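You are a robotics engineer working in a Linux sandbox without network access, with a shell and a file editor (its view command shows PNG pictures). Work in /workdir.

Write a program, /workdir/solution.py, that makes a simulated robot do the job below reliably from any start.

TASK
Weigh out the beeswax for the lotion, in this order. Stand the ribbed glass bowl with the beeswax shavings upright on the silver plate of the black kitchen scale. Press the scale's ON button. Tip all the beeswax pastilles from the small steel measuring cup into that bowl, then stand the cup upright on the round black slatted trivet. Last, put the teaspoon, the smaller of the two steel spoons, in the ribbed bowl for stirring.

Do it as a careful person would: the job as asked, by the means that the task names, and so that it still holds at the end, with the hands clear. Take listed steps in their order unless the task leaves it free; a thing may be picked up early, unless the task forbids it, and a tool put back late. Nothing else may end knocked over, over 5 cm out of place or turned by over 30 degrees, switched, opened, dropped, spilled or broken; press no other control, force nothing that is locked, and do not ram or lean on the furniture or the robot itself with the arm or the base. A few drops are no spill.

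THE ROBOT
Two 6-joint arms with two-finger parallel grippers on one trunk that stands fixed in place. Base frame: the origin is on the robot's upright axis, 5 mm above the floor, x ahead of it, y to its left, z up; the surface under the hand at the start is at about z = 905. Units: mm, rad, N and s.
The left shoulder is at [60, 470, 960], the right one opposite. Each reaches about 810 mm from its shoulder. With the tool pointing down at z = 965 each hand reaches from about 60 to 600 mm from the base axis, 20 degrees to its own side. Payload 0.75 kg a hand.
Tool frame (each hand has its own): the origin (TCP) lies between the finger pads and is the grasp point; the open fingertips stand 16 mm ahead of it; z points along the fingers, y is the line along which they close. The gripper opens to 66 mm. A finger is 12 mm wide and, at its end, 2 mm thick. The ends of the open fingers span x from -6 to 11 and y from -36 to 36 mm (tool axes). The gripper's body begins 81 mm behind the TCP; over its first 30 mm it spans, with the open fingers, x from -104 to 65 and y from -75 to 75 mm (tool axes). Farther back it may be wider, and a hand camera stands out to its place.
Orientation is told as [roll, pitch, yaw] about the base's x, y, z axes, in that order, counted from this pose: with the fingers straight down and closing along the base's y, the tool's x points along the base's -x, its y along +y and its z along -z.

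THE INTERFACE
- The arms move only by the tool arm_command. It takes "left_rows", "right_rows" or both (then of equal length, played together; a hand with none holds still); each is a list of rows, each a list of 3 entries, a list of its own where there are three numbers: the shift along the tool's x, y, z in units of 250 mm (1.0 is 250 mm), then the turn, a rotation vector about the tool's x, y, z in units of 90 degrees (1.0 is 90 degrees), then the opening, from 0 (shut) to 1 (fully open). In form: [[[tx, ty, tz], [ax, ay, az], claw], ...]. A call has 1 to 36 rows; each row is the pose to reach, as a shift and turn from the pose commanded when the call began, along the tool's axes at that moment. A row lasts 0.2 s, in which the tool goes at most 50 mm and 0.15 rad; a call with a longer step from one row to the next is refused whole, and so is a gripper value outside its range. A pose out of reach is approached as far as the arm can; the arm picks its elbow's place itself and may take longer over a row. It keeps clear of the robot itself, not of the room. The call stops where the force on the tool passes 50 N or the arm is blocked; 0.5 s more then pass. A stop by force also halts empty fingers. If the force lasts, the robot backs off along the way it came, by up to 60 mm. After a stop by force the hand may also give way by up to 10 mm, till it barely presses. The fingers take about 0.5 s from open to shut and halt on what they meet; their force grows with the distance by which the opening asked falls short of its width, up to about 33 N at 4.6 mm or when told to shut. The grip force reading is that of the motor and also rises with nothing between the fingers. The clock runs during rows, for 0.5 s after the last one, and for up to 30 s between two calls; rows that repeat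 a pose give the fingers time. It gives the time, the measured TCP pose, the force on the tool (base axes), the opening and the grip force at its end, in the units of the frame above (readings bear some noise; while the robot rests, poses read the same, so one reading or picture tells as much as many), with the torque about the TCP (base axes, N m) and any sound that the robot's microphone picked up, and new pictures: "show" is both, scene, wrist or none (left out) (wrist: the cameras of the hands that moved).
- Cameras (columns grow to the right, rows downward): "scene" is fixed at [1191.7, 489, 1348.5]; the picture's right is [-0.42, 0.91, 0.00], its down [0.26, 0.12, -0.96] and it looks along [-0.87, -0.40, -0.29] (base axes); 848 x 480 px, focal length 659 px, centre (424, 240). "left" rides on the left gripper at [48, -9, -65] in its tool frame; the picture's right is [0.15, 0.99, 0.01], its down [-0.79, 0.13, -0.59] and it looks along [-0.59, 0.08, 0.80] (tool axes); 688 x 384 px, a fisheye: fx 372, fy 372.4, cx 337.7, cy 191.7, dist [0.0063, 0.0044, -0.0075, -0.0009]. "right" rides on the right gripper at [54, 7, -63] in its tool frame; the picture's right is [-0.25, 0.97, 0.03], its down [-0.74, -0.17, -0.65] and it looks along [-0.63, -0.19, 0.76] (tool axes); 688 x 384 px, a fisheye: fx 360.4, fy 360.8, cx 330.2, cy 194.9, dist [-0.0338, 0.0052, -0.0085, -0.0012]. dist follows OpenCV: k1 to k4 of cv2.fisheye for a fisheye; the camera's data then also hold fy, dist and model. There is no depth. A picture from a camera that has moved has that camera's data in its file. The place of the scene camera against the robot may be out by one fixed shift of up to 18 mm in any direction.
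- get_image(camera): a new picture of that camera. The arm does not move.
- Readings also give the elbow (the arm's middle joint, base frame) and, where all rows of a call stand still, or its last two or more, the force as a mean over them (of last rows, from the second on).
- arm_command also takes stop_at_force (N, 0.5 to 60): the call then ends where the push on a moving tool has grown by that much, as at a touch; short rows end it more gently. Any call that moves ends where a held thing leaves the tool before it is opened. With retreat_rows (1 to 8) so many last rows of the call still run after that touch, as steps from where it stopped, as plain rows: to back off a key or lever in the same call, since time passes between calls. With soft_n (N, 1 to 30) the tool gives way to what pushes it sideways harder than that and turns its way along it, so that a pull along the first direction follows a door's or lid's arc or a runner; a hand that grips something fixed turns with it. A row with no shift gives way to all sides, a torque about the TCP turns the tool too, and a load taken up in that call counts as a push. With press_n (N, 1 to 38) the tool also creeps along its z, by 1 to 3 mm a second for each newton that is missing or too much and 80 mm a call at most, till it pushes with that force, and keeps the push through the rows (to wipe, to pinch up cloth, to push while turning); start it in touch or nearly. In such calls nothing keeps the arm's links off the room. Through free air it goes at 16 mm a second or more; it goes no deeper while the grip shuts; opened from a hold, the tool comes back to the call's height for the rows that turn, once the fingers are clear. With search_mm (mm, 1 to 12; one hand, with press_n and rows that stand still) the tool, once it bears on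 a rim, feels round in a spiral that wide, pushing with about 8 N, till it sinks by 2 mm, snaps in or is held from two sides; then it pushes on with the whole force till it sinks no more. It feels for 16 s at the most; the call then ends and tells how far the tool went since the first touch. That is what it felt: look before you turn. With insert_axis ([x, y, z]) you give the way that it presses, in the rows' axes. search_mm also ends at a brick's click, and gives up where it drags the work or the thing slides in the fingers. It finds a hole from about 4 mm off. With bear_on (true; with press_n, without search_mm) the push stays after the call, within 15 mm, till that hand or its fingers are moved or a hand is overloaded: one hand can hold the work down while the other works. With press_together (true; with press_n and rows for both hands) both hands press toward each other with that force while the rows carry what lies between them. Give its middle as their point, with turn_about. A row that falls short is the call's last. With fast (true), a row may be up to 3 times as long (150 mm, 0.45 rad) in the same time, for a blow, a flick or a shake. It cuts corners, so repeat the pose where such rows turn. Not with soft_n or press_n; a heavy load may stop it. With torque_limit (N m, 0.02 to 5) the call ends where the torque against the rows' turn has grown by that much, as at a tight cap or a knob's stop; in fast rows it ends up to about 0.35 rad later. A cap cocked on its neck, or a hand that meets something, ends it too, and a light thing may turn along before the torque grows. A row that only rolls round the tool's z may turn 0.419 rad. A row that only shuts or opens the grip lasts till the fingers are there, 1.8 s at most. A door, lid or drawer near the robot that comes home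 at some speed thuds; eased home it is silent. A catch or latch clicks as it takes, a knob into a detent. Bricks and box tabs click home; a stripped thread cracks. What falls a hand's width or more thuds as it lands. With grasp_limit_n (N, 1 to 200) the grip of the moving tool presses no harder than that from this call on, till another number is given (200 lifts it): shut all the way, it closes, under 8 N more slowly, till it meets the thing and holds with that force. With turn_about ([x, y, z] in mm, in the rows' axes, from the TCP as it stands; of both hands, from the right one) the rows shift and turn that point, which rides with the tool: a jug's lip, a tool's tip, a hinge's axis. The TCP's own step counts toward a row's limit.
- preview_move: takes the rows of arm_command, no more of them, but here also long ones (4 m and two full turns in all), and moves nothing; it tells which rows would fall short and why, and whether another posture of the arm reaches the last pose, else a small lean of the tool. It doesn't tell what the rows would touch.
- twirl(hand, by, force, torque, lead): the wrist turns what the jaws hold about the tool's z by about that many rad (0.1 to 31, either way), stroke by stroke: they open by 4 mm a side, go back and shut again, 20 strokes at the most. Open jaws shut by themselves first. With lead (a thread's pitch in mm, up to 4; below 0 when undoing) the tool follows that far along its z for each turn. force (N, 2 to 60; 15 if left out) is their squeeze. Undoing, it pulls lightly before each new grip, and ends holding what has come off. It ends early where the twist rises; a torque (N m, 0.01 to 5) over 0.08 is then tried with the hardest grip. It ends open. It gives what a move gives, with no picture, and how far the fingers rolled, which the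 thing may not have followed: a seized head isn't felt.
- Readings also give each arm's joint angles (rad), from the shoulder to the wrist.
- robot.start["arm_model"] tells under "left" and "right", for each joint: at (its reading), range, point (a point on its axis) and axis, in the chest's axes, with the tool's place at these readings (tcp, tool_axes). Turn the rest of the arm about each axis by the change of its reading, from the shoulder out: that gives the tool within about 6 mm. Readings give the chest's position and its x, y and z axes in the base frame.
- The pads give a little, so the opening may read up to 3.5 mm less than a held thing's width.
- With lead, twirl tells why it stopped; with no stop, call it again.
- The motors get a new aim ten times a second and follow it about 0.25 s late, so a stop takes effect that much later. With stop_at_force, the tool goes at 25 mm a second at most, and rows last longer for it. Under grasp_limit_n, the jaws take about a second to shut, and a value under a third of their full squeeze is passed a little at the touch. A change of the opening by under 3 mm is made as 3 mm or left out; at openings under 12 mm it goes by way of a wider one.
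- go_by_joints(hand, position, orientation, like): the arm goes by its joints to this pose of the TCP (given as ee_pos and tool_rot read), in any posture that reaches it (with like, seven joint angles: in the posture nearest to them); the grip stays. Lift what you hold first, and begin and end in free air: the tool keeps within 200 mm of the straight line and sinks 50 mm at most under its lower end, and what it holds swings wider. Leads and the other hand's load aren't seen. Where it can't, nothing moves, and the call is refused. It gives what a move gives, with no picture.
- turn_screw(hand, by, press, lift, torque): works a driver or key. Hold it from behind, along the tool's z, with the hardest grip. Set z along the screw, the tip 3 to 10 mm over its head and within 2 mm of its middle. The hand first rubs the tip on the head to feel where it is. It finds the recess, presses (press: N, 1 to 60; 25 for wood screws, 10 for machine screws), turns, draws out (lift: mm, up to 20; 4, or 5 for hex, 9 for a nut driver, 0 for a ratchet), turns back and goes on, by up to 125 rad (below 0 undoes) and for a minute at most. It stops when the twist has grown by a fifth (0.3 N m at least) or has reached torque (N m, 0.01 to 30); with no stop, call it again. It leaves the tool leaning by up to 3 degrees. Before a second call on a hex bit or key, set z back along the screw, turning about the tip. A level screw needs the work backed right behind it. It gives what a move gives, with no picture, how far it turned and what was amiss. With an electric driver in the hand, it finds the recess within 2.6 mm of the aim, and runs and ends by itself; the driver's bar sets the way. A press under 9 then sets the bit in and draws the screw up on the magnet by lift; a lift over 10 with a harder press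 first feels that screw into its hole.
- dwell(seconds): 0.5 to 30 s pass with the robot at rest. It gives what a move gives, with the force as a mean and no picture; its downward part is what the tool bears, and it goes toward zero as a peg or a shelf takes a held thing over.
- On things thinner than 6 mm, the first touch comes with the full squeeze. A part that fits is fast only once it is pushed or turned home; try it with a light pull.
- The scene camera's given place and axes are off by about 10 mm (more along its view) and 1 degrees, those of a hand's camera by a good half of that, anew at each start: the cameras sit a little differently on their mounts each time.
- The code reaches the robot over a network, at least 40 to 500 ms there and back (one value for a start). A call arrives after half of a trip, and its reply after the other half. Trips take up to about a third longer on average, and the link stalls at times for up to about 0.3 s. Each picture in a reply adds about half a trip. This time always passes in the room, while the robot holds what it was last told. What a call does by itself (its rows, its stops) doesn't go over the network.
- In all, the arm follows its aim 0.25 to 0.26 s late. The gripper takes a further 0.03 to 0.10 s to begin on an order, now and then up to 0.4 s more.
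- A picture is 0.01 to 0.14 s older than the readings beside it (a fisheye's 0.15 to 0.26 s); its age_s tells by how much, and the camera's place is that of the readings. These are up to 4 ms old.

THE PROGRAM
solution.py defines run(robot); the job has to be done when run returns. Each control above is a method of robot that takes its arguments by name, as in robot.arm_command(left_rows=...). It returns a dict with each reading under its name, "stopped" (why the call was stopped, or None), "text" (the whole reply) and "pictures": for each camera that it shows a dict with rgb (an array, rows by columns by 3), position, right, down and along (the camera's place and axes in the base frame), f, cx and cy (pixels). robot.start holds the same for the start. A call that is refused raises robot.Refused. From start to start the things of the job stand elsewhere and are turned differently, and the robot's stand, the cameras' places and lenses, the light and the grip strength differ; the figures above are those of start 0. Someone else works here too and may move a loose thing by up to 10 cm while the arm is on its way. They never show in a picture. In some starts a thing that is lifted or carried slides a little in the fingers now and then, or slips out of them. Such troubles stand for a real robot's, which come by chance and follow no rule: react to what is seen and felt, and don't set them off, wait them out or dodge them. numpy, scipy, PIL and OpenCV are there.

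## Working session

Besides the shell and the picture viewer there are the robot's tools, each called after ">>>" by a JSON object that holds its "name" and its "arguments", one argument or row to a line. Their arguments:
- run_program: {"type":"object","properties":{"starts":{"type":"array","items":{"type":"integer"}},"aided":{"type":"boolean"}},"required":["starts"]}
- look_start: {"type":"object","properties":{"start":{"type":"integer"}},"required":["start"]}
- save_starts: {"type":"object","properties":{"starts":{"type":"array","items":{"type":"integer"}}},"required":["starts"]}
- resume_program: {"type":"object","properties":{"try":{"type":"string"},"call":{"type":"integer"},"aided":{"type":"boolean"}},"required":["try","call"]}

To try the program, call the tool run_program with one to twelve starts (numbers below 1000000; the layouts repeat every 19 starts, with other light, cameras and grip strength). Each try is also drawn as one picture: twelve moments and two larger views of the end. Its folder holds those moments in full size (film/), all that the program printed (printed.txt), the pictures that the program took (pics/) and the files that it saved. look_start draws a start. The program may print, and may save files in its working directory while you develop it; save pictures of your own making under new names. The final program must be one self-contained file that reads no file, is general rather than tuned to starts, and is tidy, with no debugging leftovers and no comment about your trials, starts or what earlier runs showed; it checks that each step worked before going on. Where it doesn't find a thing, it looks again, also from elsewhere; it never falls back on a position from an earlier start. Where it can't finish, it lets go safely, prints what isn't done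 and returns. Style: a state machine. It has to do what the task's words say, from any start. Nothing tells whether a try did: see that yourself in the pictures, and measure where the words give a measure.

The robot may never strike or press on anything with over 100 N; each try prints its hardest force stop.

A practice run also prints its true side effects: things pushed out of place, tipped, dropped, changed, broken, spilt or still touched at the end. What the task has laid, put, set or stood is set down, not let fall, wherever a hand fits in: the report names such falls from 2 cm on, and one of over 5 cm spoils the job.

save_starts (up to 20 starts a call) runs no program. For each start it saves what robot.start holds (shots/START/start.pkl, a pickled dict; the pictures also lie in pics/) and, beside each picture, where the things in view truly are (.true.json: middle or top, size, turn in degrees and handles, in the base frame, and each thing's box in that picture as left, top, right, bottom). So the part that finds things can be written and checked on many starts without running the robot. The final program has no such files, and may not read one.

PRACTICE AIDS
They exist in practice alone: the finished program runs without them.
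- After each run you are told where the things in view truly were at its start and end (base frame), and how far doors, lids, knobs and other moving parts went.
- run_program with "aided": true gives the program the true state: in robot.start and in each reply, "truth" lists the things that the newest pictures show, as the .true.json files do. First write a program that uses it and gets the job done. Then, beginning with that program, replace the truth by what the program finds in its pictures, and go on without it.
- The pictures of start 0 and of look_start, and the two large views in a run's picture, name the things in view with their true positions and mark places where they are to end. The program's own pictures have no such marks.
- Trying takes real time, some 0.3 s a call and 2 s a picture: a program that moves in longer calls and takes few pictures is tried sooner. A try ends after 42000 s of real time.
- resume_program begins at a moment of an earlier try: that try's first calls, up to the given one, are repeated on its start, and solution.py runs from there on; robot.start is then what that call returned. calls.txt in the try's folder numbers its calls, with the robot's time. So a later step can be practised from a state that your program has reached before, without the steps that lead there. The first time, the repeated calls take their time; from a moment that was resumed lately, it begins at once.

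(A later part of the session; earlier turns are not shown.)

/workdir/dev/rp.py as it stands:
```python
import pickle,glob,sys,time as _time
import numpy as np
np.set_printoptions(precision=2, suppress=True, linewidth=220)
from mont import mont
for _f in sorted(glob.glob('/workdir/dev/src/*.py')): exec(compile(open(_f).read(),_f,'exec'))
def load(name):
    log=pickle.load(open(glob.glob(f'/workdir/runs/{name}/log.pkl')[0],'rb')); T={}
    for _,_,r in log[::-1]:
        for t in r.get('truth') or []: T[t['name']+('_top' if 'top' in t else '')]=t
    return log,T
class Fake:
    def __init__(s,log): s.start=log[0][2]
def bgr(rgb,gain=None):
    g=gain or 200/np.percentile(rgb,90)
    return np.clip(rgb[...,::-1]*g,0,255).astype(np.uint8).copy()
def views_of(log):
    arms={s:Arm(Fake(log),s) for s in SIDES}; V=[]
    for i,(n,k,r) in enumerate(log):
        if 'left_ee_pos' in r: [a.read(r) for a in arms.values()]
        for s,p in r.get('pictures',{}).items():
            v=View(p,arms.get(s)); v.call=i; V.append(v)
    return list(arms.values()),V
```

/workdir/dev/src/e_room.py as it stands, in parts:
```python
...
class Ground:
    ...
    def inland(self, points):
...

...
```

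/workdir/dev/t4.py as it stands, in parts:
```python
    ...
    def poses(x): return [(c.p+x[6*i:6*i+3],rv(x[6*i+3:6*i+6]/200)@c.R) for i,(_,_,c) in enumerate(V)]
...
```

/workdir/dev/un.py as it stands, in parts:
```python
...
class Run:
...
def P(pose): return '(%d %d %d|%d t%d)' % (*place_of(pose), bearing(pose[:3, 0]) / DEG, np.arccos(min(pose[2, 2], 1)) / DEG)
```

```bash
cd /workdir && cat dev/src/g_plan.py
```

```text
# ------------------------------------------------------------------ planning
# A grip is the tool's pose in the frame of the thing that it holds. Planning
# rates many grips and goals at once and takes the cheapest.

NO_WAY = 1000.0  # cost of a pose that is out of reach or runs into something
NEW_GRIP = 3.0  # cost of setting a thing down to take it anew
HOVER = 45.0  # height over a grip from which the fingers come down
EASY_REACH = {"bowl": 650, "cup": 635, "teaspoon": 520}  # from the shoulder
DRAWS = (0.2, 0.5, 1.0)  # how far a thing may be drawn toward the shoulder for each mm of lift
LEEWAYS = np.array([0, 12, 24, 36])  # see pour_poses
POUR_TILT = 125 * DEG
SPOON_SLOPE = 27 * DEG
FIRM_SLANT, FAR_SLANT = 40 * DEG, 60 * DEG  # a cup creeps in fingers that slant more than the first


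def cheapest(options, what):
    """The best of rated options."""
    choices, costs = options
    if costs.min() >= NO_WAY:
        raise Retry(f"there is no way {what}")
    return choices[costs.argmin()]


def short_of(value, wanted, least):
    """No cost at the wanted value, 1 at the least one, too much below that."""
    return (np.maximum(wanted - value, 0) / (wanted - least)) ** 2 + NO_WAY * (value < least)


def strain(arm, tools, load=0.0):
    """Cost of tool poses for an arm: for a straight elbow, a load far out and joints near their limits."""
    q = arm.solve(tools)
    slack = np.minimum(q - arm.low, arm.high - q)
    moment = load * norm((place_of(tools) - arm.shoulder) * LEVEL)  # kg mm
    return (3 * short_of(slack[..., 2], 0.6, 0.08 + 0.6 * load) + 12 * short_of(-moment, -222, -252)
            + short_of(slack[..., [0, 1, 4, 5]].min(-1), 0.3, 0.06)
            + short_of(-np.abs(q[..., 3]), -1.3, -2.2) + 0.03 * q[..., 5] ** 2)


def clutter(room, points, margin=25):
    """Cost of sets of points for nearness to things of unknown kind."""
    return 10 * np.clip((margin - room.ground.clearance(points)) / 30, 0, 1) ** 2


def crowding(room, tools, gap, without=()):
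    """Cost of tool poses for nearness to things and to the counter."""
    hand, body = carry(tools, hand_points(gap)), carry(tools, GRIPPER)
    free = room.clearance(hand, without)
    return (8 * short_of(free, 25, -20) + np.maximum(-free, 0) + clutter(room, hand, 8)
            + 16 * short_of(room.clearance(body, without), 18, -8) + clutter(room, body)
            + short_of(body[..., 2].min(-1) - room.counter, 85, 8))


def lifted(arm, poses, height, draw=0.2):
    """Poses raised by a height and drawn in so far that the arm need not stretch."""
    inward = unit((arm.shoulder - place_of(poses)) * LEVEL)
    return shift(height * (Z + draw * inward)) @ poses


def rim_grips(vessel, most_slant):
    """Grips on a vessel's wall, the fingers slanting along it, and their costs."""
    azimuth, slant, side = grid(around(36), np.arange(0, most_slant + DEG, 5 * DEG), [1, -1])
    spread = np.tan(slant + 11.5 * DEG)
    depth = np.minimum(vessel.depth, vessel.chord / spread)[:, None]
    chord = depth * spread[:, None]
    radius = vessel.wall - chord ** 2 / (20 * vessel.wall)
    grips = (turn("z", azimuth) @ shift(radius * X + vessel.height * Z) @ turn("y", vessel.lean)
             @ turn("z", side * np.pi / 2) @ shift(0.28 * chord * X - depth * Z)
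             @ turn("y", np.pi - slant) @ shift(-TIP))
    costs = (slant / (40 * DEG)) ** 3
    if vessel is CUP:  # the outer finger has to miss the handle
        from_handle = np.abs(wrap(side * azimuth - 0.4 * slant)) - 0.4 * slant
        costs += short_of(from_handle, 65 * DEG, 42 * DEG) + 1.5 * (slant > FIRM_SLANT - DEG)
    return grips, costs


def spoon_grips():
    """Grips across the teaspoon's handle with the very fingertips, and their costs."""
    along, slant, sway, side = grid([-35, -20, -10, 0], np.arange(-10, 41, 10) * DEG,
                                    np.array([-20, -12, -6, 0, 6, 12, 20]) * DEG, [0, np.pi])
    tip = along[:, None] * X + (1.5 + 5 * np.abs(np.sin(slant)) + 10 * np.abs(sway))[:, None] * Z
    grips = shift(tip) @ turn("z", side) @ turn("x", sway) @ turn("y", np.pi - slant) @ shift(-TIP)
    return grips, (slant / (25 * DEG)) ** 2 + np.abs(sway / (7 * DEG)) ** 1.5 + (along / 20 + 0.5) ** 2


def stand_cost(arm, room, name, poses, grips):
    """Cost of taking or leaving a thing at poses with grips."""
    tools = poses @ grips
    return (np.maximum(strain(arm, tools, MASS[name]), strain(arm, lifted(arm, tools, HOVER), MASS[name]))
            + crowding(room, tools, JAW[name], [name]))


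def stand_options(arm, room, name, support, grip):
    """Poses of a vessel on a support, turned all ways, and their costs."""
    poses = room.poses[support] @ turn("z", around(36))
    spin = np.abs(wrap(bearing(poses[:, :3, 0]) - bearing(room.poses[name][:3, 0])))
    free = room.clearance(carry(poses, SHAPES[name]), [name, support])
    return poses, (stand_cost(arm, room, name, poses, grip) + 0.2 * spin + short_of(free, 25, -10)
                   + 0.3 * clutter(room, carry(poses, SHAPES[name])))


def rest_options(arm, room, name, goal, grip, first_grip):
    """Poses for setting down a thing that has turned in the fingers, righted more or less, and their costs."""
    turns = between(np.eye(4), first_grip @ inverse(grip), np.linspace(0, 1, 6))
    turns[:, :3, 3] = 0
    sink = carry(turns, SHAPES[name])[..., 2].min(1) - SHAPES[name][:, 2].min()
    poses = shift(-sink[:, None] * Z) @ goal @ turns
    costs = stand_cost(arm, room, name, poses, grip) + (sink / 6) ** 2
    costs[-1] = min(costs[-1], NO_WAY / 2)
    return poses, costs


def pour_poses(arm, bowl, grip, way, tilt):
    """Poses of the cup as it tilts over the bowl.

    A way is the lip's bearing from the handle, the bearing toward which the cup
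    tips, and how far the lip moves up and toward the hand to give the hand room.
    """
    lip, direction, leeway = np.moveaxis(way, -1, 0)
    fingers = (turn("z", direction) @ turn("y", POUR_TILT) @ turn("z", -lip) @ grip)[..., :3, 2]
    inward = unit((arm.shoulder - place_of(bowl)) * LEVEL)
    upright = np.maximum(np.cos(tilt), 0)[..., None]
    spout = (place_of(bowl) + (BOWL.height + 16 + CUP.height * upright) * Z + 60 * upright ** 2 * inward
             - 16 * heading(direction) + leeway[..., None] * (0.5 * Z - unit(fingers * LEVEL)))
    return (shift(spout) @ turn("z", direction) @ turn("y", tilt)
            @ shift([-CUP.rim, 0, -CUP.height]) @ turn("z", -lip))


def pour_options(arm, room, grip, like=None):
    """Ways to pour with a grip, and their costs; those like a given way differ in their leeway alone."""
    fingertips = bearing(place_of(grip @ shift(TIP)))
    if like is None:
        lip, direction, leeway = grid(wrap(fingertips + np.arange(84, 277, 16) * DEG), around(24), LEEWAYS)
    else:
        lip, direction, leeway = grid(like[0], like[1], np.arange(0, LEEWAYS[-1] + 5, 4))
    ways = np.stack([lip, direction, leeway], 1)
    cups = pour_poses(arm, room.poses["bowl"], grip, ways[:, None], np.linspace(0, POUR_TILT, 8))
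    swing = np.abs(np.diff(arm.solve(cups @ grip), axis=1)).max((1, 2))
    costs = (strain(arm, cups @ grip, MASS["cup"]).max(1) + short_of(-swing, -0.3, -0.8) + (leeway / 20) ** 2
             + short_of(np.abs(lip), 90 * DEG, 55 * DEG)  # neither the handle nor the inner finger
             + 2 * short_of(np.abs(wrap(lip - fingertips)), 105 * DEG, 70 * DEG))  # may hold pastilles back
    good = costs < NO_WAY
    cup_free, body_free = (room.clearance(carry(cups[good], shape), ["cup"]).min(1)
                           for shape in (SHAPES["cup"], carry(grip, GRIPPER)))
    costs[good] += (crowding(room, cups[good] @ grip, 6, ["cup"]).max(1)
                    + short_of(cup_free, 15, 8) + 4 * short_of(body_free, 26, 10))
    return ways, costs


def spoon_options(arm, room, grip):
    """Poses of the teaspoon leaning in the bowl, and their costs."""
    poses = (shift(place_of(room.poses["bowl"])) @ turn("z", around(36)) @ shift([-22, 0, 63])
             @ turn("y", SPOON_SLOPE))
    tools = poses @ grip
    free = room.clearance(carry(tools, GRIPPER), ["teaspoon"])
    return poses, (np.maximum(strain(arm, tools), strain(arm, lifted(arm, tools, 65)))
                   + 3 * short_of(free, 25, 5))


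def onward_cost(arm, room, name, target, grip):
    """Cost of the best way to bring a thing to its target in this grip."""
    if target != "bowl":
        return stand_options(arm, room, name, target, grip)[1].min()
    if name == "cup":
        to_trivet = onward_cost(arm, room, name, "trivet", grip)
        return pour_options(arm, room, grip)[1].min() + min(to_trivet, NEW_GRIP)
    return spoon_options(arm, room, grip)[1].min()


def grips_for(name, most_slant):
    return spoon_grips() if name == "teaspoon" else rim_grips(VESSELS[name], most_slant)


def choose_grip(arms, room, name, target):
    """The arm and the grip with which to take a thing to its target, and the cost."""
    grips, liking = grips_for(name, FIRM_SLANT if target == "bowl" else FAR_SLANT)
    best = (None, None, NO_WAY)
    for arm in arms:
        costs = liking + stand_cost(arm, room, name, room.poses[name], grips)
        for index in np.argsort(costs)[:60]:
            if costs[index] >= best[2]:
                break
            total = costs[index] + onward_cost(arm, room, name, target, grips[index])
            if total < best[2]:
                best = (arm, grips[index], total)
    return best


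def choose_relay(arms, room, name, target):
    """Arm, grip and goal for shifting a thing to where it is better to take, and the cost there."""
    grips, liking = grips_for(name, FAR_SLANT)
    start = room.poses[name]
    direction, distance, spin = grid(around(24), [30, 55, 80, 110, 150], np.arange(-60, 61, 30) * DEG)
    moves = distance[:, None] * heading(direction)
    spots = shift(moves + (room.counter - start[2, 3]) * Z) @ start @ turn("z", spin)
    shapes = carry(spots, SHAPES[name])
    free = np.minimum(room.clearance(shapes, [name]), room.ground.clearance(shapes))
    effort = distance / 80 + spin ** 2 + 2 * short_of(free, 40, 8) + short_of(room.ground.inland(shapes), 40, 5)
    best = (None, None, None, NO_WAY)
    for taker in arms:
        rough = effort + np.maximum(norm(place_of(spots) - taker.shoulder) - EASY_REACH[name], 0) / 12
        for index in np.argsort(rough)[:10]:
            trial = replace(room, poses={**room.poses, name: spots[index]})
            later = effort[index] + choose_grip([taker], trial, name, target)[2]
            for arm in arms if later < best[3] else ():
                costs = liking + np.maximum(*[stand_cost(arm, room, name, pose, grips)
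                                              for pose in (start, spots[index])])
                if costs.min() < NO_WAY and later + 0.3 * costs.min() < best[3]:
                    best = (arm, grips[costs.argmin()], spots[index], later + 0.3 * costs.min())
    return best


def inland_options(arm, room, name, grip):
    """Low ways of the tool that take a held thing away from the counter's edge, and their costs."""
    direction, distance, rise = (a[:, None, None] for a in grid(around(24), np.arange(0, 151, 15), [0, 15, 30]))
    t = np.r_[0, eased(9)][:, None]
    tools = shift(t * distance * heading(direction[..., 0]) + np.minimum(3 * t, 1) * rise * Z) @ arm.target
    shapes = carry(tools @ inverse(grip), SHAPES[name])
    free = np.minimum(room.clearance(shapes, [name]), room.ground.clearance(shapes))
    crowded = crowding(room, tools, 6, [name]) + 8 * short_of(free, 28, -20)
    return tools, (3 * (crowded.max(1) - crowded[:, 0]) + 0.4 * strain(arm, tools[:, -1])
                   + (distance / 300 + rise / 30).ravel()
                   + 20 * short_of(room.ground.inland(shapes[:, -1]), 140, -100))


def carry_options(arm, room, name, grip, goal):
    """Level ways for a held thing from over its place to over its goal, and their costs."""
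    ends = np.array([arm.target @ inverse(grip), goal])
    yaws, heights = bearing(ends[:, :3, 0]), ends[:, 2, 3]
    tilts = turn("z", -yaws) @ shift(-place_of(ends)) @ ends
    short = wrap(yaws[1] - yaws[0])
    shape = np.vstack([SHAPES[name], carry(grip, hand_points(6))])
    ways, costs = [], []
    for spin, rise, *draws in zip(*grid([short, short - np.copysign(2 * np.pi, short)],
                                        np.arange(0, 141, 10), DRAWS, DRAWS)):
        first, last = (place_of(lifted(arm, end, heights.max() + rise - end[2, 3], draw))
                       for end, draw in zip(ends, draws))
        t = np.r_[0, eased(max(norm(last - first), 200 * abs(spin), 200 * norm(rotvec_between(*tilts))) / 18)]
        way = shift(first + t[:, None] * (last - first)) @ turn("z", yaws[0] + t * spin) @ between(*tilts, t)
        poses = np.vstack([between(ends[0], way[0], np.arange(4) / 4), way,
                           between(way[-1], ends[1], np.arange(4) / 4)])
        swing = np.abs(np.diff(arm.solve(poses @ grip), axis=0)).max()
        strains = strain(arm, poses @ grip, MASS[name] / 2)
        cost = strains.max() - strains[0] + short_of(-swing, -0.3, -0.8) + rise / 8 + abs(spin) + sum(draws)
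        if cost < NO_WAY:
            at_end = np.maximum(28 - 0.4 * norm(place_of(poses[:, None] - ends) * LEVEL), 0) @ [1, 0.5]
            cost += 6 * short_of((room.clearance(carry(poses, shape), [name]) + at_end).min(), 30, 10)
            cost += 1.5 * clutter(room, carry(poses, shape), 25 - at_end).max()
        ways.append(way)
        costs.append(cost)
    return ways, np.array(costs)


def press_options(arm, room):
    """Tool poses with the shut fingertips on the ON button, and their costs."""
    button = place_of(room.poses["scale"] @ shift(ON_BUTTON))
    azimuth, tilt, roll = grid(around(24), np.arange(15, 46, 5) * DEG, np.arange(-90, 91, 30) * DEG)
    tools = tool_pose(button, azimuth, tilt, roll) @ shift(-TIP - 3 * X)
    return tools, (np.maximum(strain(arm, tools), strain(arm, tools @ shift(-70 * Z)))
                   + crowding(room, shift(12 * Z) @ tools, 0, ["scale"]) + tilt ** 2 + 0.5 * roll ** 2)


def look_options(arm, room, point, distance, wish, like=None):
    """Tool poses that show a point between the open fingers, and their costs.

    The camera is to look along the wish, the tool to be turned like another pose.
    """
    eye = place_of(arm.bracket @ arm.mount)
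    sight = unit(TIP - eye)
    swerve, tilt, roll, farther = grid(np.arange(-90, 91, 15) * DEG, np.arange(-35, 56, 5) * DEG,
                                       around(18), [0, 40])
    tools = (tool_pose(point, bearing(point - arm.shoulder) + swerve, tilt, roll)
             @ shift(-eye - (distance + farther[:, None]) * sight))
    hand = carry(tools, hand_points(MAX_GAP))
    costs = 0.3 * strain(arm, tools) + short_of(room.clearance(hand), 50, 20) + farther / 40
    costs += clutter(room, hand) if room.ground else short_of(hand[..., 2].min(1) - room.counter, 140, 105)
    askew = norm(tools[:, :3, :3] @ sight - unit(wish)) ** 2
    if like is None:
        return tools, costs + 8 * askew + 0.15 * arm.solve(tools)[:, 5] ** 2
    return tools, costs + 4 * askew + 2 * ((arm.solve(tools) - arm.solve(like))[:, 3:] ** 2).sum(1)
```

```bash
cd /workdir && cat dev/src/h_eyes.py dev/src/e_room.py; cat dev/spy.py dev/sm.sh dev/un.py dev/tc.py
```

```text
# ---------------------------------------------------------------------- eyes

# A hand's poses as it sweeps over the counter: bearing toward the other arm (degrees),
# reach and height from the shoulder, tilt and roll (degrees).
SWEEP = ((-25, 240, 170, -18, 0), (-20, 330, 260, 8, 0), (-5, 390, 215, 8, 10), (25, 390, 215, 8, -25),
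         (38, 470, 175, 20, 0), (52, 430, 200, 10, -20), (60, 260, 250, 15, 10), (30, 240, 170, -18, 10))
# The point of each thing at which the camera aims.
FOCUS = {"bowl": 70 * Z, "cup": 45 * Z + 20 * X, "teaspoon": 5 * Z, "scale": 0.6 * DISPLAY, "trivet": 0 * Z}
# Looks at a thing, tried in turn: how much farther off, and how much more from one side.
VIEWPOINTS = ((0, 0 * Y), (60, 0.3 * Y), (0, 0.2 * X), (60, -0.3 * Y), (0, 0 * Y))
SURE = 0.42  # the likeness at which a thing counts as seen
# How far a thing shifts and turns about the fingertips when it is held.
PLAY = {"bowl": [1.5, 1.5, 2, 0.06, 0.06, 0.015],
        "cup": [2, 2, 2, 0.12, 0.12, 0.09],
        "teaspoon": [3, 1, 1, 0, 0.05, 0.02]}
SPOON_AT_REST = shift([-22.8, 0, 48.9]) @ turn("y", 43 * DEG)  # in the bowl, but for its bearing


class Eyes:
    """Moves the empty hands about and keeps the room up to date with their cameras."""

    def __init__(self, robot, arms, room):
        self.robot, self.arms, self.room = robot, arms, room
        self.busy = None  # the one arm that is not parked
        self.overviews = {}  # for each thing, the scene camera's view when it was last watched

    def park(self):
        if self.busy:
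            self.busy.travel(tool_pose(self.busy.shoulder + [240, 0, 230], 0, 0), self.room.counter + 180)
            self.busy = None

    def move(self, arm, pose):
        if self.busy is not arm:
            self.park()
        self.busy = arm
        arm.travel(pose, self.room.counter + 170)

    def snap(self, arm, opening=None):
        arm.play([], opening, hold=1 if opening in (None, arm.opening) else 4)
        return View(self.robot.get_image(camera=arm.side)["pictures"][arm.side], arm)

    def overview(self):
        return View(self.robot.get_image(camera="scene")["pictures"]["scene"])

    def look(self, point, arm=None, distance=235, wish=-Z):
        """A view of a point, by the given or the busy arm unless the other one sees it much better."""
        options = {one: look_options(one, self.room, point, distance, wish) for one in self.arms}
        arm = min(options, key=lambda one: options[one][1].min() - 8 * (one is arm) - 0.5 * (one is self.busy))
        self.move(arm, cheapest(options[arm], "to look"))
        return self.snap(arm, MAX_GAP)

    def sweep(self, arm):
        views, inward = [], -np.sign(arm.shoulder[1]) * DEG
        for azimuth, reach, height, tilt, roll in SWEEP:
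            place = arm.shoulder + reach * heading(azimuth * inward) + height * Z
            self.move(arm, tool_pose(place, azimuth * inward, tilt * DEG, -roll * inward))
            views.append(self.snap(arm, MAX_GAP))
        return views

    def survey(self):
        """Calibrate the arms, find the things of the job and map the rest."""
        room, calibration, views = self.room, Calibration(self.arms), []
        for arm in self.arms:
            views += self.sweep(arm)
            calibration.find_fingers(views[-len(SWEEP):])
        room.counter = calibration.update(views)
        close = {name: self.discover(name, views) for name in LEVELS}
        room.counter = calibration.update(close.values())
        for name, view in close.items():
            self.spot(name, view)
        views += close.values()
        bowls = find(views, "plain bowl", WORK_MIDDLE + room.counter * Z, WORK_REACH, 8)
        room.others = [("plain bowl", pose) for pose, score in bowls
                       if score > 0.3 and room.clearance(carry(pose, np.zeros((1, 3)))) > 0]
        room.ground = Ground(views, room)

    def discover(self, name, views):
        """Search views of the whole counter for a thing and look closely at what may be it; gives that view."""
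        kind = "full cup" if name == "cup" and not self.room.ground else name
        guesses = sorted(self.standing(views, kind, LEVELS[name], WORK_MIDDLE, WORK_REACH, count=8), key=lambda g: -g[1])
        sightings = []
        for guess, promise in guesses[:5]:
            if sightings and promise < 0.8 * guesses[0][1]:
                break
            if all(norm(place_of(guess - pose)) > 60 for _, pose, _ in sightings):
                with suppress(Retry):
                    view = self.look(place_of(guess @ shift(FOCUS[name])))
                    found = self.standing([view], kind, LEVELS[name], place_of(guess), 150)
                    sightings += [(score, pose, view) for pose, score in found if score > SURE]
        if not sightings:
            raise Retry(f"the {name} is nowhere to be seen")
        _, self.room.poses[name], view = max(sightings, key=lambda sighting: sighting[0])
        return view

    def standing(self, views, kind, levels, middle, reach, **options):
        """Poses and likenesses of a thing that stands at any of these levels."""
        return [one for level in levels
                for one in find(views, kind, middle * LEVEL + (self.room.counter + level) * Z, reach, **options)]

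    def spot(self, name, view):
        """Find a thing near its last place; gives how far it is from there, infinity if it isn't seen."""
        last = self.room.poses[name]
        found = [(score + (0.12 if norm(place_of(pose - last)) < 16 else -0.05), pose)
                 for pose, score in self.standing([view], name, LEVELS[name], place_of(last), 200, known=30)]
        score, pose = max(found, key=lambda one: one[0], default=(0, None))
        if score < SURE:
            return np.inf
        if name == "bowl":
            pose = shift(place_of(pose)) @ turn("z", bearing(last[:3, 0]))
        self.room.poses[name] = pose
        return norm(place_of(pose - last))

    def sight(self, name, slant=0.5):
        """The direction in which to look at a thing: down, but at the scale from its display's side."""
        return (name == "scale") * slant * self.room.poses[name][:3, 0] - Z

    def locate(self, name, arm=None, distance=235, wish=None, focus=None):
        """Look at a thing where it was last seen, then from elsewhere, then all over; gives the view."""
        wish = self.sight(name) if wish is None else wish
        focus = shift(FOCUS[name] if focus is None else focus)
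        for farther, aside in VIEWPOINTS:
            view = self.look(place_of(self.room.poses[name] @ focus), arm, distance + farther, wish + aside)
            if self.spot(name, view) < 40:
                return view
        self.discover(name, [view for one in self.arms for view in self.sweep(one)])
        raise Retry(f"the {name} has turned up elsewhere")

    def locate_pair(self, name, support):
        """Locate a vessel and its support in one view."""
        view = self.locate(name, None, 260, self.sight(support, 0.25), 25 * Z)
        if self.spot(support, view) > 40:
            self.locate(support, view.arm)

    def confirm(self, name, arm, grip):
        """Look at a thing from close to the grip on it, and make sure that it hasn't been moved."""
        last = self.room.poses[name]
        focus = place_of(last @ shift(FOCUS[name]))
        self.move(arm, cheapest(look_options(arm, self.room, focus, 180, self.sight(name), last @ grip), "to look"))
        if (self.spot(name, self.snap(arm, MAX_GAP)) > 25
                or norm(rotvec_between(last, self.room.poses[name])) > 12 * DEG):
            raise Retry(f"the {name} is not where it was")

    def is_under(self, name, arm):
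        """Whether a thing still shows in its place, right under the fingers."""
        view, pose = self.snap(arm), self.room.poses[name]
        return refine([view], close_look(name, pose, view), pose, np.array([2, 2, 2, 0, 0, 0.02]))[1] > 0.3

    def watch(self, name, arm=None):
        """Locate a thing, and keep a picture to tell later whether it has been moved."""
        self.locate(name, arm)
        self.overviews[name] = self.overview()

    def has_moved(self, name):
        """Whether the scene camera shows a watched thing elsewhere now."""
        look, now = LOOKS[name], [self.overview()]
        before = refine([self.overviews[name]], look, self.room.poses[name], np.array([14, 14, 14, 0, 0, 0.03]))[0]
        there = likeness(now, look, before[None])[0]
        return any(score > max(SURE, 1.4 * there) and norm(place_of(pose - before)) > 20
                   for pose, score in find(now, name, place_of(before), 220))

    def grip_on(self, name, arm, guesses):
        """The grip in which a held thing shows, or else the first guess."""
        view, best = self.snap(arm), (SURE, guesses[0])
        for grip in guesses:
            pose = view.tool @ inverse(grip)
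            pose, score = refine([view], close_look(name, pose, view), pose, np.array(PLAY[name]),
                                 place_of(grip @ shift(TIP)))
            if score > best[0]:
                best = (score, inverse(pose) @ view.tool)
        return best[1]

    def scale_is_on(self):
        """Whether dark strokes cross the display."""
        view = self.locate("scale", distance=210)
        points = DISPLAY + np.transpose(grid(np.arange(-4, 5), np.arange(-18, 18, 0.5), [0]))
        profile = sample(view.gray, view.pixels(carry(self.room.poses["scale"], points))).reshape(9, -1).mean(0)
        return (gaussian_filter1d(profile, 10) - profile).max() > 0.18

    def cup_is_empty(self):
        view = self.locate("cup")
        points = np.transpose(grid(np.arange(-30, 31), np.arange(-30, 31), [CUP.height]))
        points = carry(self.room.poses["cup"], points[norm(points * LEVEL) < 31])
        return (view.cues(view.pixels(points[None]))[..., YELLOW] > 0.6).sum() < 12

    def spoon_is_in_bowl(self):
        for _, aside in VIEWPOINTS:
            views = [self.locate("bowl", wish=aside / 2 - Z)]
            azimuth, off_middle = grid(around(180), [-4, 0, 4])
            poses = self.room.poses["bowl"] @ turn("z", azimuth) @ shift(off_middle[:, None] * Y) @ SPOON_AT_REST
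            start = poses[likeness(views, HANDLE_LOOK, poses, 2).argmax()]
            if refine(views, HANDLE_LOOK, start, np.array([2, 2, 2, 0, 0.03, 0.05]))[1] > SURE:
                return True
        return False


# -------------------------------------------------------------------- things

@dataclass(frozen=True)
class Vessel:
    """Measures of a round vessel; its frame lies in the middle of its foot."""

    rim: float  # radius
    height: float
    foot: float  # radius
    wall: float  # radius of the wall where it meets the rim
    lean: float  # of the wall
    depth: float  # how far the fingertips may go below the rim
    chord: float  # how much of the rim a slanting finger may span


BOWL = Vessel(rim=70.5, height=89, foot=36, wall=67, lean=14 * DEG, depth=28, chord=42)
CUP = Vessel(rim=38.3, height=51.5, foot=35, wall=37.2, lean=3 * DEG, depth=22, chord=32)
VESSELS = {"bowl": BOWL, "cup": CUP}
# The scale's frame lies on its plate, with x pointing away from the display.
PLATE_RADIUS, PLATE_HEIGHT = 51.2, 19.4
SCALE_RADIUS, SCALE_MIDDLE = 90.0, -22.0
ON_BUTTON, DISPLAY = np.array([-73.5, 47, 1.7]), np.array([-78.0, 0, 0])
TRIVET_RADIUS, TRIVET_HEIGHT = 90.0, 18.0
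# The cup's x points along its handle, the teaspoon's toward its bowl.
SPOON_DISH = np.array([48.0, 0, 7])
SPOON_HANDLE = np.array([(-66, 3.3, 6), (-42, 2.5, 7.6), (-15, 1.7, 9), (8, 1, 9.5), (22, 1, 6)])  # one edge
BIG_SPOON = 1.35  # the other spoon's size against the teaspoon's
MASS = {"bowl": 0.35, "cup": 0.1, "teaspoon": 0.02}  # kg
JAW = {"bowl": 36.0, "cup": 30.0, "teaspoon": 28.0}  # opening to take it or let it go
# The heights over the counter at which each thing's frame may stand.
LEVELS = {"teaspoon": [0], "bowl": [0, PLATE_HEIGHT], "cup": [0, TRIVET_HEIGHT],
          "scale": [PLATE_HEIGHT], "trivet": [TRIVET_HEIGHT]}
# Each thing as upright cones: place along its x, top, radius there, flare.
CONES = {"bowl": [(0, 90, 72, 0.3)],
         "plain bowl": [(0, 69, 63.5, 0.3)],
         "cup": [(0, 52, 39, 0)] + [(x, 53, 12, 1) for x in (50, 72, 94, 116)],
         "scale": [(SCALE_MIDDLE, 2, SCALE_RADIUS, 0)],
         "trivet": [(0, 0, TRIVET_RADIUS, 0)],
         "teaspoon": [(x, 14, 15, 0) for x in (-55, -20, 20, 55)]}


def ring(radius, height, count):
    return radius * heading(around(count)) + height * Z


SHAPES = {"bowl": np.vstack([ring(72, 90, 16), ring(57, 45, 12), ring(BOWL.foot, 0, 8)]),
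          "cup": np.vstack([ring(39, 52, 12), ring(CUP.foot, 0, 8),
                            np.transpose(grid([65, 95, 126], [-10, 10], [52]))]),
          "teaspoon": np.transpose(grid([-70, -35, 0, 35, 70], [0], [5]))}


WORK_MIDDLE, WORK_REACH = 510 * X, np.array([370, 900])  # the area that the hands' cameras cover
CLUTTER_HEIGHT = 80.0  # allowed for things of unknown kind


class Ground:
    """A map of the counter's extent and of the things of unknown kind on it.

    The counter is bare where two views from different places agree on its pattern.
    """

    CELL = 2.5

    def __init__(self, views, room):
        self.counter, slopes, agreement = room.counter, {}, 0
        for view in views:
            self.plan = Plan(view, WORK_MIDDLE + room.counter * Z, WORK_REACH, self.CELL)
            down, across = np.gradient(blur(self.plan.tint, 0.7) - blur(self.plan.tint, 4))
            slopes[view] = (across + 1j * down) / (np.hypot(across, down) + 1e-4) * erode(self.plan.clear, 5)
        for one, other in combinations(views, 2):
            if norm(one.eye - other.eye) > 80:
                alike, lined = slopes[one] * slopes[other].conj(), slopes[one] * slopes[other]
                means = blur(np.dstack([alike.real, lined.real, lined.imag]), 4)
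                agreement = np.maximum(agreement, means[..., 0] - norm(means[..., 1:]))
        bare = agreement > 0.33
        outline = cv2.convexHull(cv2.findNonZero(erode(bare, 9).astype(np.uint8)))
        inside = cv2.fillConvexPoly(np.zeros(bare.shape, np.uint8), outline, 1) > 0
        known = room.clearance(self.plan.points[..., None, :] + [0 * Z, 50 * Z]) < 28
        cores = erode(inside & ~bare & ~known, 7)
        self.to_things = self.CELL * (distance_transform_edt(~cores) - 3)
        self.to_edge = self.CELL * (distance_transform_edt(inside) - distance_transform_edt(~inside) + 6)

    def cells(self, points):
        return (points - self.plan.corner) / self.CELL

    def inland(self, points):
        """Least distance from each set of points to the counter's edge, below 0 beyond it."""
        return sample(self.to_edge, self.cells(points)).min(-1)

    def clearance(self, points):
        """Least distance from each set of points to the things of unknown kind."""
        beside = sample(self.to_things, self.cells(points))
        return np.maximum(points[..., 2] - self.counter - CLUTTER_HEIGHT, beside).min(-1)


@dataclass
class Room:
    """What is known of the counter and the things on it."""

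    counter: float = 905.0  # its height
    poses: dict = field(default_factory=dict)  # of the things of the job, by name
    others: list = field(default_factory=list)  # kinds and poses of other things
    ground: Ground = None

    def clearance(self, points, without=()):
        """Least distance from each set of points to the things of known kind."""
        least = np.full(points.shape[:-2], np.inf)
        for name, pose in [*self.poses.items(), *self.others]:
            for along, top, radius, flare in CONES[name] if name not in without else ():
                offsets = points - place_of(pose @ shift([along, 0, top]))
                above = offsets[..., 2]
                beside = np.hypot(offsets[..., 0], offsets[..., 1]) - radius - flare * np.minimum(above, 0)
                least = np.minimum(least, np.maximum(above, beside).min(-1))
        return least




# ---- development logging
def _p(pose): return '(%d %d %d|%d t%d)' % (*place_of(pose), bearing(pose[:3, 0]) / DEG, np.arccos(min(pose[2, 2], 1)) / DEG)
def _spy(cls, name, after):
    f = getattr(cls, name)
    def g(s, *a, **k):
        r = f(s, *a, **k); t = after(s, r, *a)
        if t: print(len(REC.log) - 1, t)
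        return r
    setattr(cls, name, g)
_spy(Eyes, 'standing', lambda s, r, views, kind, *a: f'  see {kind} {views[0].arm.side[0]}{len(views)} ' + ' '.join('%.2f%s' % (c, _p(p)) for p, c in sorted(r, key=lambda o: -o[1])[:3]))
_spy(Eyes, 'grip_on', lambda s, r, name, arm, g: f'  held {name} gap {arm.gap} {_p(arm.pose @ inverse(r))} turned {(rotvec_between(inverse(g[1]), inverse(r)) / DEG).round()} ' + ('KEPT' if r is g[0] else ''))
for _n in ('has_moved', 'scale_is_on', 'cup_is_empty', 'spoon_is_in_bowl'): _spy(Eyes, _n, lambda s, r, *a, n=_n: f'  {n} {a} {r}')
_spy(Eyes, 'locate_pair', lambda s, r, a, b: f'  offset {place_of(s.room.poses[a] - s.room.poses[b]).round()}')
_spy(Calibration, 'update', lambda s, r, v: f'  counter {r:.1f} misfit {np.median(np.abs(s.misfit(s.values))):.2f} cross {sum(m[0].arm is not m[1].arm for m in s.matches)}/{len(s.matches)}')
def _map(s, r):
    g = s.room.ground
    _pickle.dump(dict(counter=s.room.counter, poses=s.room.poses, others=s.room.others, inside=g.to_edge > 15, distance=g.to_things, corner=g.plan.corner, cal=[(a.offset, a.flex, a.mount) for a in s.arms], calls=len(REC.log)), open('room.pkl', 'wb'))
    return '  others ' + ' '.join(_p(p) for _, p in s.room.others)
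_spy(Eyes, 'survey', _map)
for _s in State:
    if _s is not State.DONE: _spy(Job, _s.name.lower(), lambda s, r, n=_s.name: f'{n} -> {r.name} t={REC.log[-1][2].get("time_s")} cpu={_time.process_time():.0f}')
_grasp = Job.grasp
def _g(s, arm, name, grip):
    t = s.room.poses[name] @ grip
    print(len(REC.log) - 1, f'  grasp {name} {arm.side} slant {np.arccos(-t[2, 2]) / DEG:.0f} cost {stand_cost(arm, s.room, name, s.room.poses[name], grip):.1f} clutter {s.room.ground.clearance(carry(t, GRIPPER)):.0f}'); _grasp(s, arm, name, grip)
Job.grasp = _g
_refine = refine
def refine(*a):
    global _last
    _last = _refine(*a); return _last
_spy(Eyes, 'is_under', lambda s, r, n, a: f'  is_under {n} {r} {_last[1]:.2f} {place_of(_last[0] - s.room.poses[n]).round()}')
_spy(Eyes, 'spoon_is_in_bowl', lambda s, r: f'  spoon score {_last[1]:.2f}')
_init = Job.__init__
def _i(s, robot):
    global JOB
    JOB = s; _init(s, robot)
Job.__init__ = _i
_play = Arm.play
def _pl(arm, path, *a, **k):
    if len(path) > 1 and JOB.room.ground:
        q = np.vstack([arm.joints, path]); q = np.linspace(q[:-1], q[1:], 3, axis=1).reshape(-1, 6); tools = arm.forward(q)
        stack = [f.name for f in _tb.extract_stack()]; h = JOB.hold; out = []
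        if not {'set_down', 'let_go'} & set(stack) and not ('grasp' in stack and 'approach' not in stack):
            for what, pts in (('hand', hand_points(arm.gap)), *([('held', carry(inverse(h.grip), SHAPES[h.name]))] if h else [])):
                w = carry(tools, pts)
                for n, p in [*JOB.room.poses.items(), *JOB.room.others]:
                    if h and n == h.name or n == 'scale' and 'switch_on' in stack and 'travel' not in stack: continue
                    d = Room(0, {n: p}).clearance(w)
                    if d.min() < 14 and d.min() < min(d[0], d[-1]) - 3: out.append(f'{what}-{n} {d.min():.0f} ({d[0]:.0f},{d[-1]:.0f})')
                d = JOB.room.ground.clearance(w)
                if d.min() < 0 and d.min() < min(d[0], d[-1]) - 5: out.append(f'{what}-clutter {d.min():.0f} ({d[0]:.0f},{d[-1]:.0f})')
            if out: print(len(REC.log), '  NEAR', '/'.join([n for n in stack if n not in ('g', '_g', '_pl')][-3:]), *out)
    _play(arm, path, *a, **k)
Arm.play = _pl
_let = Job.let_go
def _l(s):
    h = s.hold; print(len(REC.log), '  release', h.name, 'seen', _p(h.arm.pose @ inverse(h.grip)), 'first', _p(h.arm.pose @ inverse(h.first_grip))); _let(s)
Job.let_go = _l
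_pp = pour_options
def pour_options(arm, room, grip, like=None):
    w, c = _pp(arm, room, grip, like)
    if like is not None: print(len(REC.log), '  pourway tip %d lee %d (was %d) c%.1f' % (wrap(like[0] - bearing(place_of(grip @ shift(TIP)))) / DEG, w[c.argmin()][2], like[2], c.min()))
    return w, c
for d in /workdir/runs/$1*; do echo "== $(basename $d) $(grep -o 'counter.*' $d/log.txt | tail -1)"; grep -E '^[A-Z_]+:|NEAR|STOPPED|REFUSED|Error|heard: [^c]|Not done|stands|True$' $d/log.txt | grep -v '() True' | cut -c1-130; grep -E 'pourway|grasp|is_under|offset|spoon score' $d/log.txt | sed -E 's/^[0-9]+ +//; s/is_under [a-z]+ (True|False)/u/; s/ slant /\//; s/ cost / c/; s/ clutter / k/; s/grasp //; s/offset //; s/\. / /g; s/\.\]/]/; s/ +/ /g; s/\[ /[/' | tr '\n' ';'; echo; done
from rp import *
import time
class Run:
    def __init__(s,name):
        d=sorted(glob.glob(f'/workdir/runs/*{name}' if '_' in name else f'/workdir/runs/*_start{name}'))[-1]
        s.log=pickle.load(open(d+'/log.pkl','rb')); s.R=R=pickle.load(open(d+'/room.pkl','rb')); s.text=open(d+'/log.txt').read()
        s.arms={x:Arm(Fake(s.log),x) for x in SIDES}
        for a,c in zip(s.arms.values(),R['cal']): a.offset,a.flex,a.mount=c
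        g=Ground.__new__(Ground); g.counter,g.to_edge,g.to_things=R['counter'],2.5*(distance_transform_edt(R['inside'])-distance_transform_edt(~R['inside'])+6),R['distance']; g.plan=Plan.__new__(Plan); g.plan.corner=R['corner']
        s.room=Room(R['counter'],dict(R['poses']),R['others'],g); s.z=R['counter']
    def view(s,i,load=0):
        n,k,r=s.log[i]; a=s.arms.get(k['camera'])
        if a: a.read(next(x for _,_,x in s.log[i::-1] if 'left_ee_pos' in x)); a.load=load
        return View(r['pictures'][k['camera']],a)
def P(pose): return '(%d %d %d|%d t%d)' % (*place_of(pose), bearing(pose[:3, 0]) / DEG, np.arccos(min(pose[2, 2], 1)) / DEG)
from rp import *
log,T=load(sys.argv[1]); s=sys.argv[2]
for i in range(int(sys.argv[3]),int(sys.argv[4])):
    n,k,r=log[i]
    if n=='get_image': print(i,k); continue
    if 'refused' in r: print(i,r); continue
    print(i,n[:4],len(k.get(s+'_rows',[])),r[s+'_ee_pos'],np.delete(r[s+'_joint angles'],2).round(2),r[s+'_contact_force'],r[s+'_finger_gap'],(r['stopped'] or '')[:70],r.get('heard',''))
```

```bash
cd /workdir && ls runs/021_start23; grep -n "" runs/021_start23/log.txt | cut -c1-200 | awk 'NR>60' | head -90
```

```text
calls.txt
film
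film.png
log.pkl
log.txt
pics
printed.txt
room.pkl
solution.py
61:197 STAND_CUP -> CHECK_CUP t=429.2 cpu=73
62:200   see cup l1 0.55(430 158 936|104 t0) 0.45(433 165 918|106 t0) 0.32(359 70 918|5 t0)
63:200   see trivet l1 0.53(431 160 936|165 t0) 0.28(418 132 936|-18 t0) 0.23(444 187 936|-16 t0)
64:200   offset [-1. -2. -0.]
65:203   see cup l1 0.55(431 158 936|104 t0) 0.44(436 167 918|108 t0) 0.33(362 76 918|2 t0)
66:203   cup_is_empty () True
67:203 CHECK_CUP -> TAKE_TEASPOON t=None cpu=76
68:206   see teaspoon l1 0.52(375 20 918|-158 t0) 0.41(373 -100 918|54 t0) 0.36(461 -68 918|162 t0)
69:209   see bowl l1 0.60(405 367 937|0 t0) 0.43(395 367 918|0 t0) 0.34(416 370 918|0 t0)
70:210   grasp teaspoon left slant 6 cost 0.5 clutter 146
71:214   see teaspoon l1 0.54(374 21 918|-157 t0) 0.40(470 -95 918|142 t0) 0.34(306 9 918|101 t0)
72:222   is_under teaspoon False 0.05 [ 2.  1. -0.]
73:225   see teaspoon l1 0.52(434 -9 918|-155 t0) 0.35(313 12 918|111 t0)
74:TAKE_TEASPOON: the teaspoon is not where it was
75:229   see teaspoon l1 0.54(433 -9 918|-157 t0) 0.43(426 -45 918|152 t0)
76:229   grasp teaspoon left slant 20 cost 2.6 clutter 79
77:232   see teaspoon l1 0.54(434 -9 918|-157 t0) 0.43(433 -46 918|153 t0) 0.34(309 49 918|-109 t0)
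78:237   is_under teaspoon True 0.53 [ 3.  0. -1.]
79:245   held teaspoon gap 1.8 (430 -6 935|-157 t0) turned [0. 0. 0.] KEPT
80:251   held teaspoon gap 1.8 (323 18 929|-99 t0) turned [-0. -1. -2.] 
81:260   release teaspoon seen (326 20 914|-98 t0) first (329 24 914|-96 t0)
82:   call 262 heard: thud, thud
83:265   see teaspoon l1 0.36(296 -20 918|98 t0) 0.31(381 87 918|-3 t0)
84:268   see teaspoon l1 
85:271   see teaspoon l1 0.32(379 87 918|-5 t0)
86:274   see teaspoon l1 0.31(299 0 918|-94 t0) 0.29(303 -84 918|101 t0)
87:277   see teaspoon l1 0.35(297 -21 918|99 t0) 0.32(380 89 918|-5 t0)
88:326   see teaspoon l16 0.33(466 -139 918|-125 t0) 0.30(436 -589 918|-168 t0) 0.30(511 207 918|-85 t0)
89:329   see teaspoon r1 0.49(456 -145 918|-113 t0) 0.44(504 -172 918|-109 t0) 0.44(394 -158 918|-37 t0)
90:332   see teaspoon r1 0.24(479 -579 918|174 t0)
91:336   see teaspoon l1 
92:TAKE_TEASPOON: the teaspoon has turned up elsewhere
93:340   see teaspoon r1 0.49(460 -140 918|-112 t0) 0.46(398 -153 918|-38 t0)
94:340   grasp teaspoon right slant 40 cost 19.9 clutter 17
95:343   see teaspoon r1 0.36(507 -162 918|-122 t0) 0.33(503 -108 918|-130 t0)
96:TAKE_TEASPOON: the teaspoon is not where it was
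97:346   see teaspoon r1 0.49(456 -143 918|-112 t0) 0.46(397 -156 918|-39 t0) 0.42(540 -215 918|175 t0)
98:346   grasp teaspoon right slant 40 cost 16.2 clutter 20
99:349   see teaspoon r1 0.36(508 -161 918|-123 t0) 0.35(486 -89 918|-112 t0) 0.33(514 -105 918|-134 t0)
100:TAKE_TEASPOON: the teaspoon is not where it was
101:352   see teaspoon r1 0.49(460 -140 918|-113 t0) 0.44(404 -160 918|-38 t0) 0.43(542 -213 918|176 t0)
102:352   grasp teaspoon right slant 40 cost 19.8 clutter 18
103:355   see teaspoon r1 0.37(510 -157 918|-122 t0) 0.35(501 -107 918|-129 t0)
104:TAKE_TEASPOON: the teaspoon is not where it was
105:358   see teaspoon r1 0.49(457 -144 918|-113 t0) 0.45(396 -157 918|-38 t0) 0.42(541 -214 918|174 t0)
106:358   grasp teaspoon right slant 40 cost 16.1 clutter 21
107:361   see teaspoon r1 0.34(480 -100 918|-116 t0) 0.32(466 -137 918|-118 t0)
108:TAKE_TEASPOON: the right hand has not arrived where it was sent
109:Not done: putting the teaspoon in the bowl
110:cpu 109
```

```bash
cd /workdir/dev && cat show2.py | head -30; python3 - <<'E'
from un import *
import cv2
R=Run('021_start23')
g=R.room.ground
print(R.R['corner'],R.R['inside'].shape)
for y in range(-400,500,100):
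    xs=np.arange(150,500,2.5)
    pts=np.stack([xs,np.full_like(xs,y),np.full_like(xs,R.z)],1)[:,None]
    d=g.inland(pts)
    print(y,xs[np.argmax(d>0)])
for n,p in R.room.poses.items(): print(n,P(p))
E
python3 show2.py 2 0.8 021_start23:229 021_start23:251 021_start23:265 021_start23:206
```

```text
import sys
from rp import *
cols=int(sys.argv[1]); sc=float(sys.argv[2]); ims=[];lab=[]; L={}
for a in sys.argv[3:]:
    if ':' in a: run,a=a.split(':')
    if run not in L: L={run:load(run)[0]}
    for s,p in L[run][int(a)][2]['pictures'].items():
        im=bgr(np.asarray(p['rgb'],np.float32)); ims.append(cv2.resize(im,(688,384)) if s=='scene' else im); lab.append(f'{run} {a} {s}')
mont(ims,cols,sc,labels=lab)
[ 140.   -900.    918.24] (721, 297)
-400 342.5
-300 332.5
-200 320.0
-100 310.0
0 305.0
100 297.5
200 290.0
300 282.5
400 275.0
teaspoon (375 21 918|-159 t0)
bowl (523 -1 918|0 t0)
cup (711 238 918|-172 t0)
scale (400 369 937|20 t0)
trivet (431 160 936|146 t0)
```

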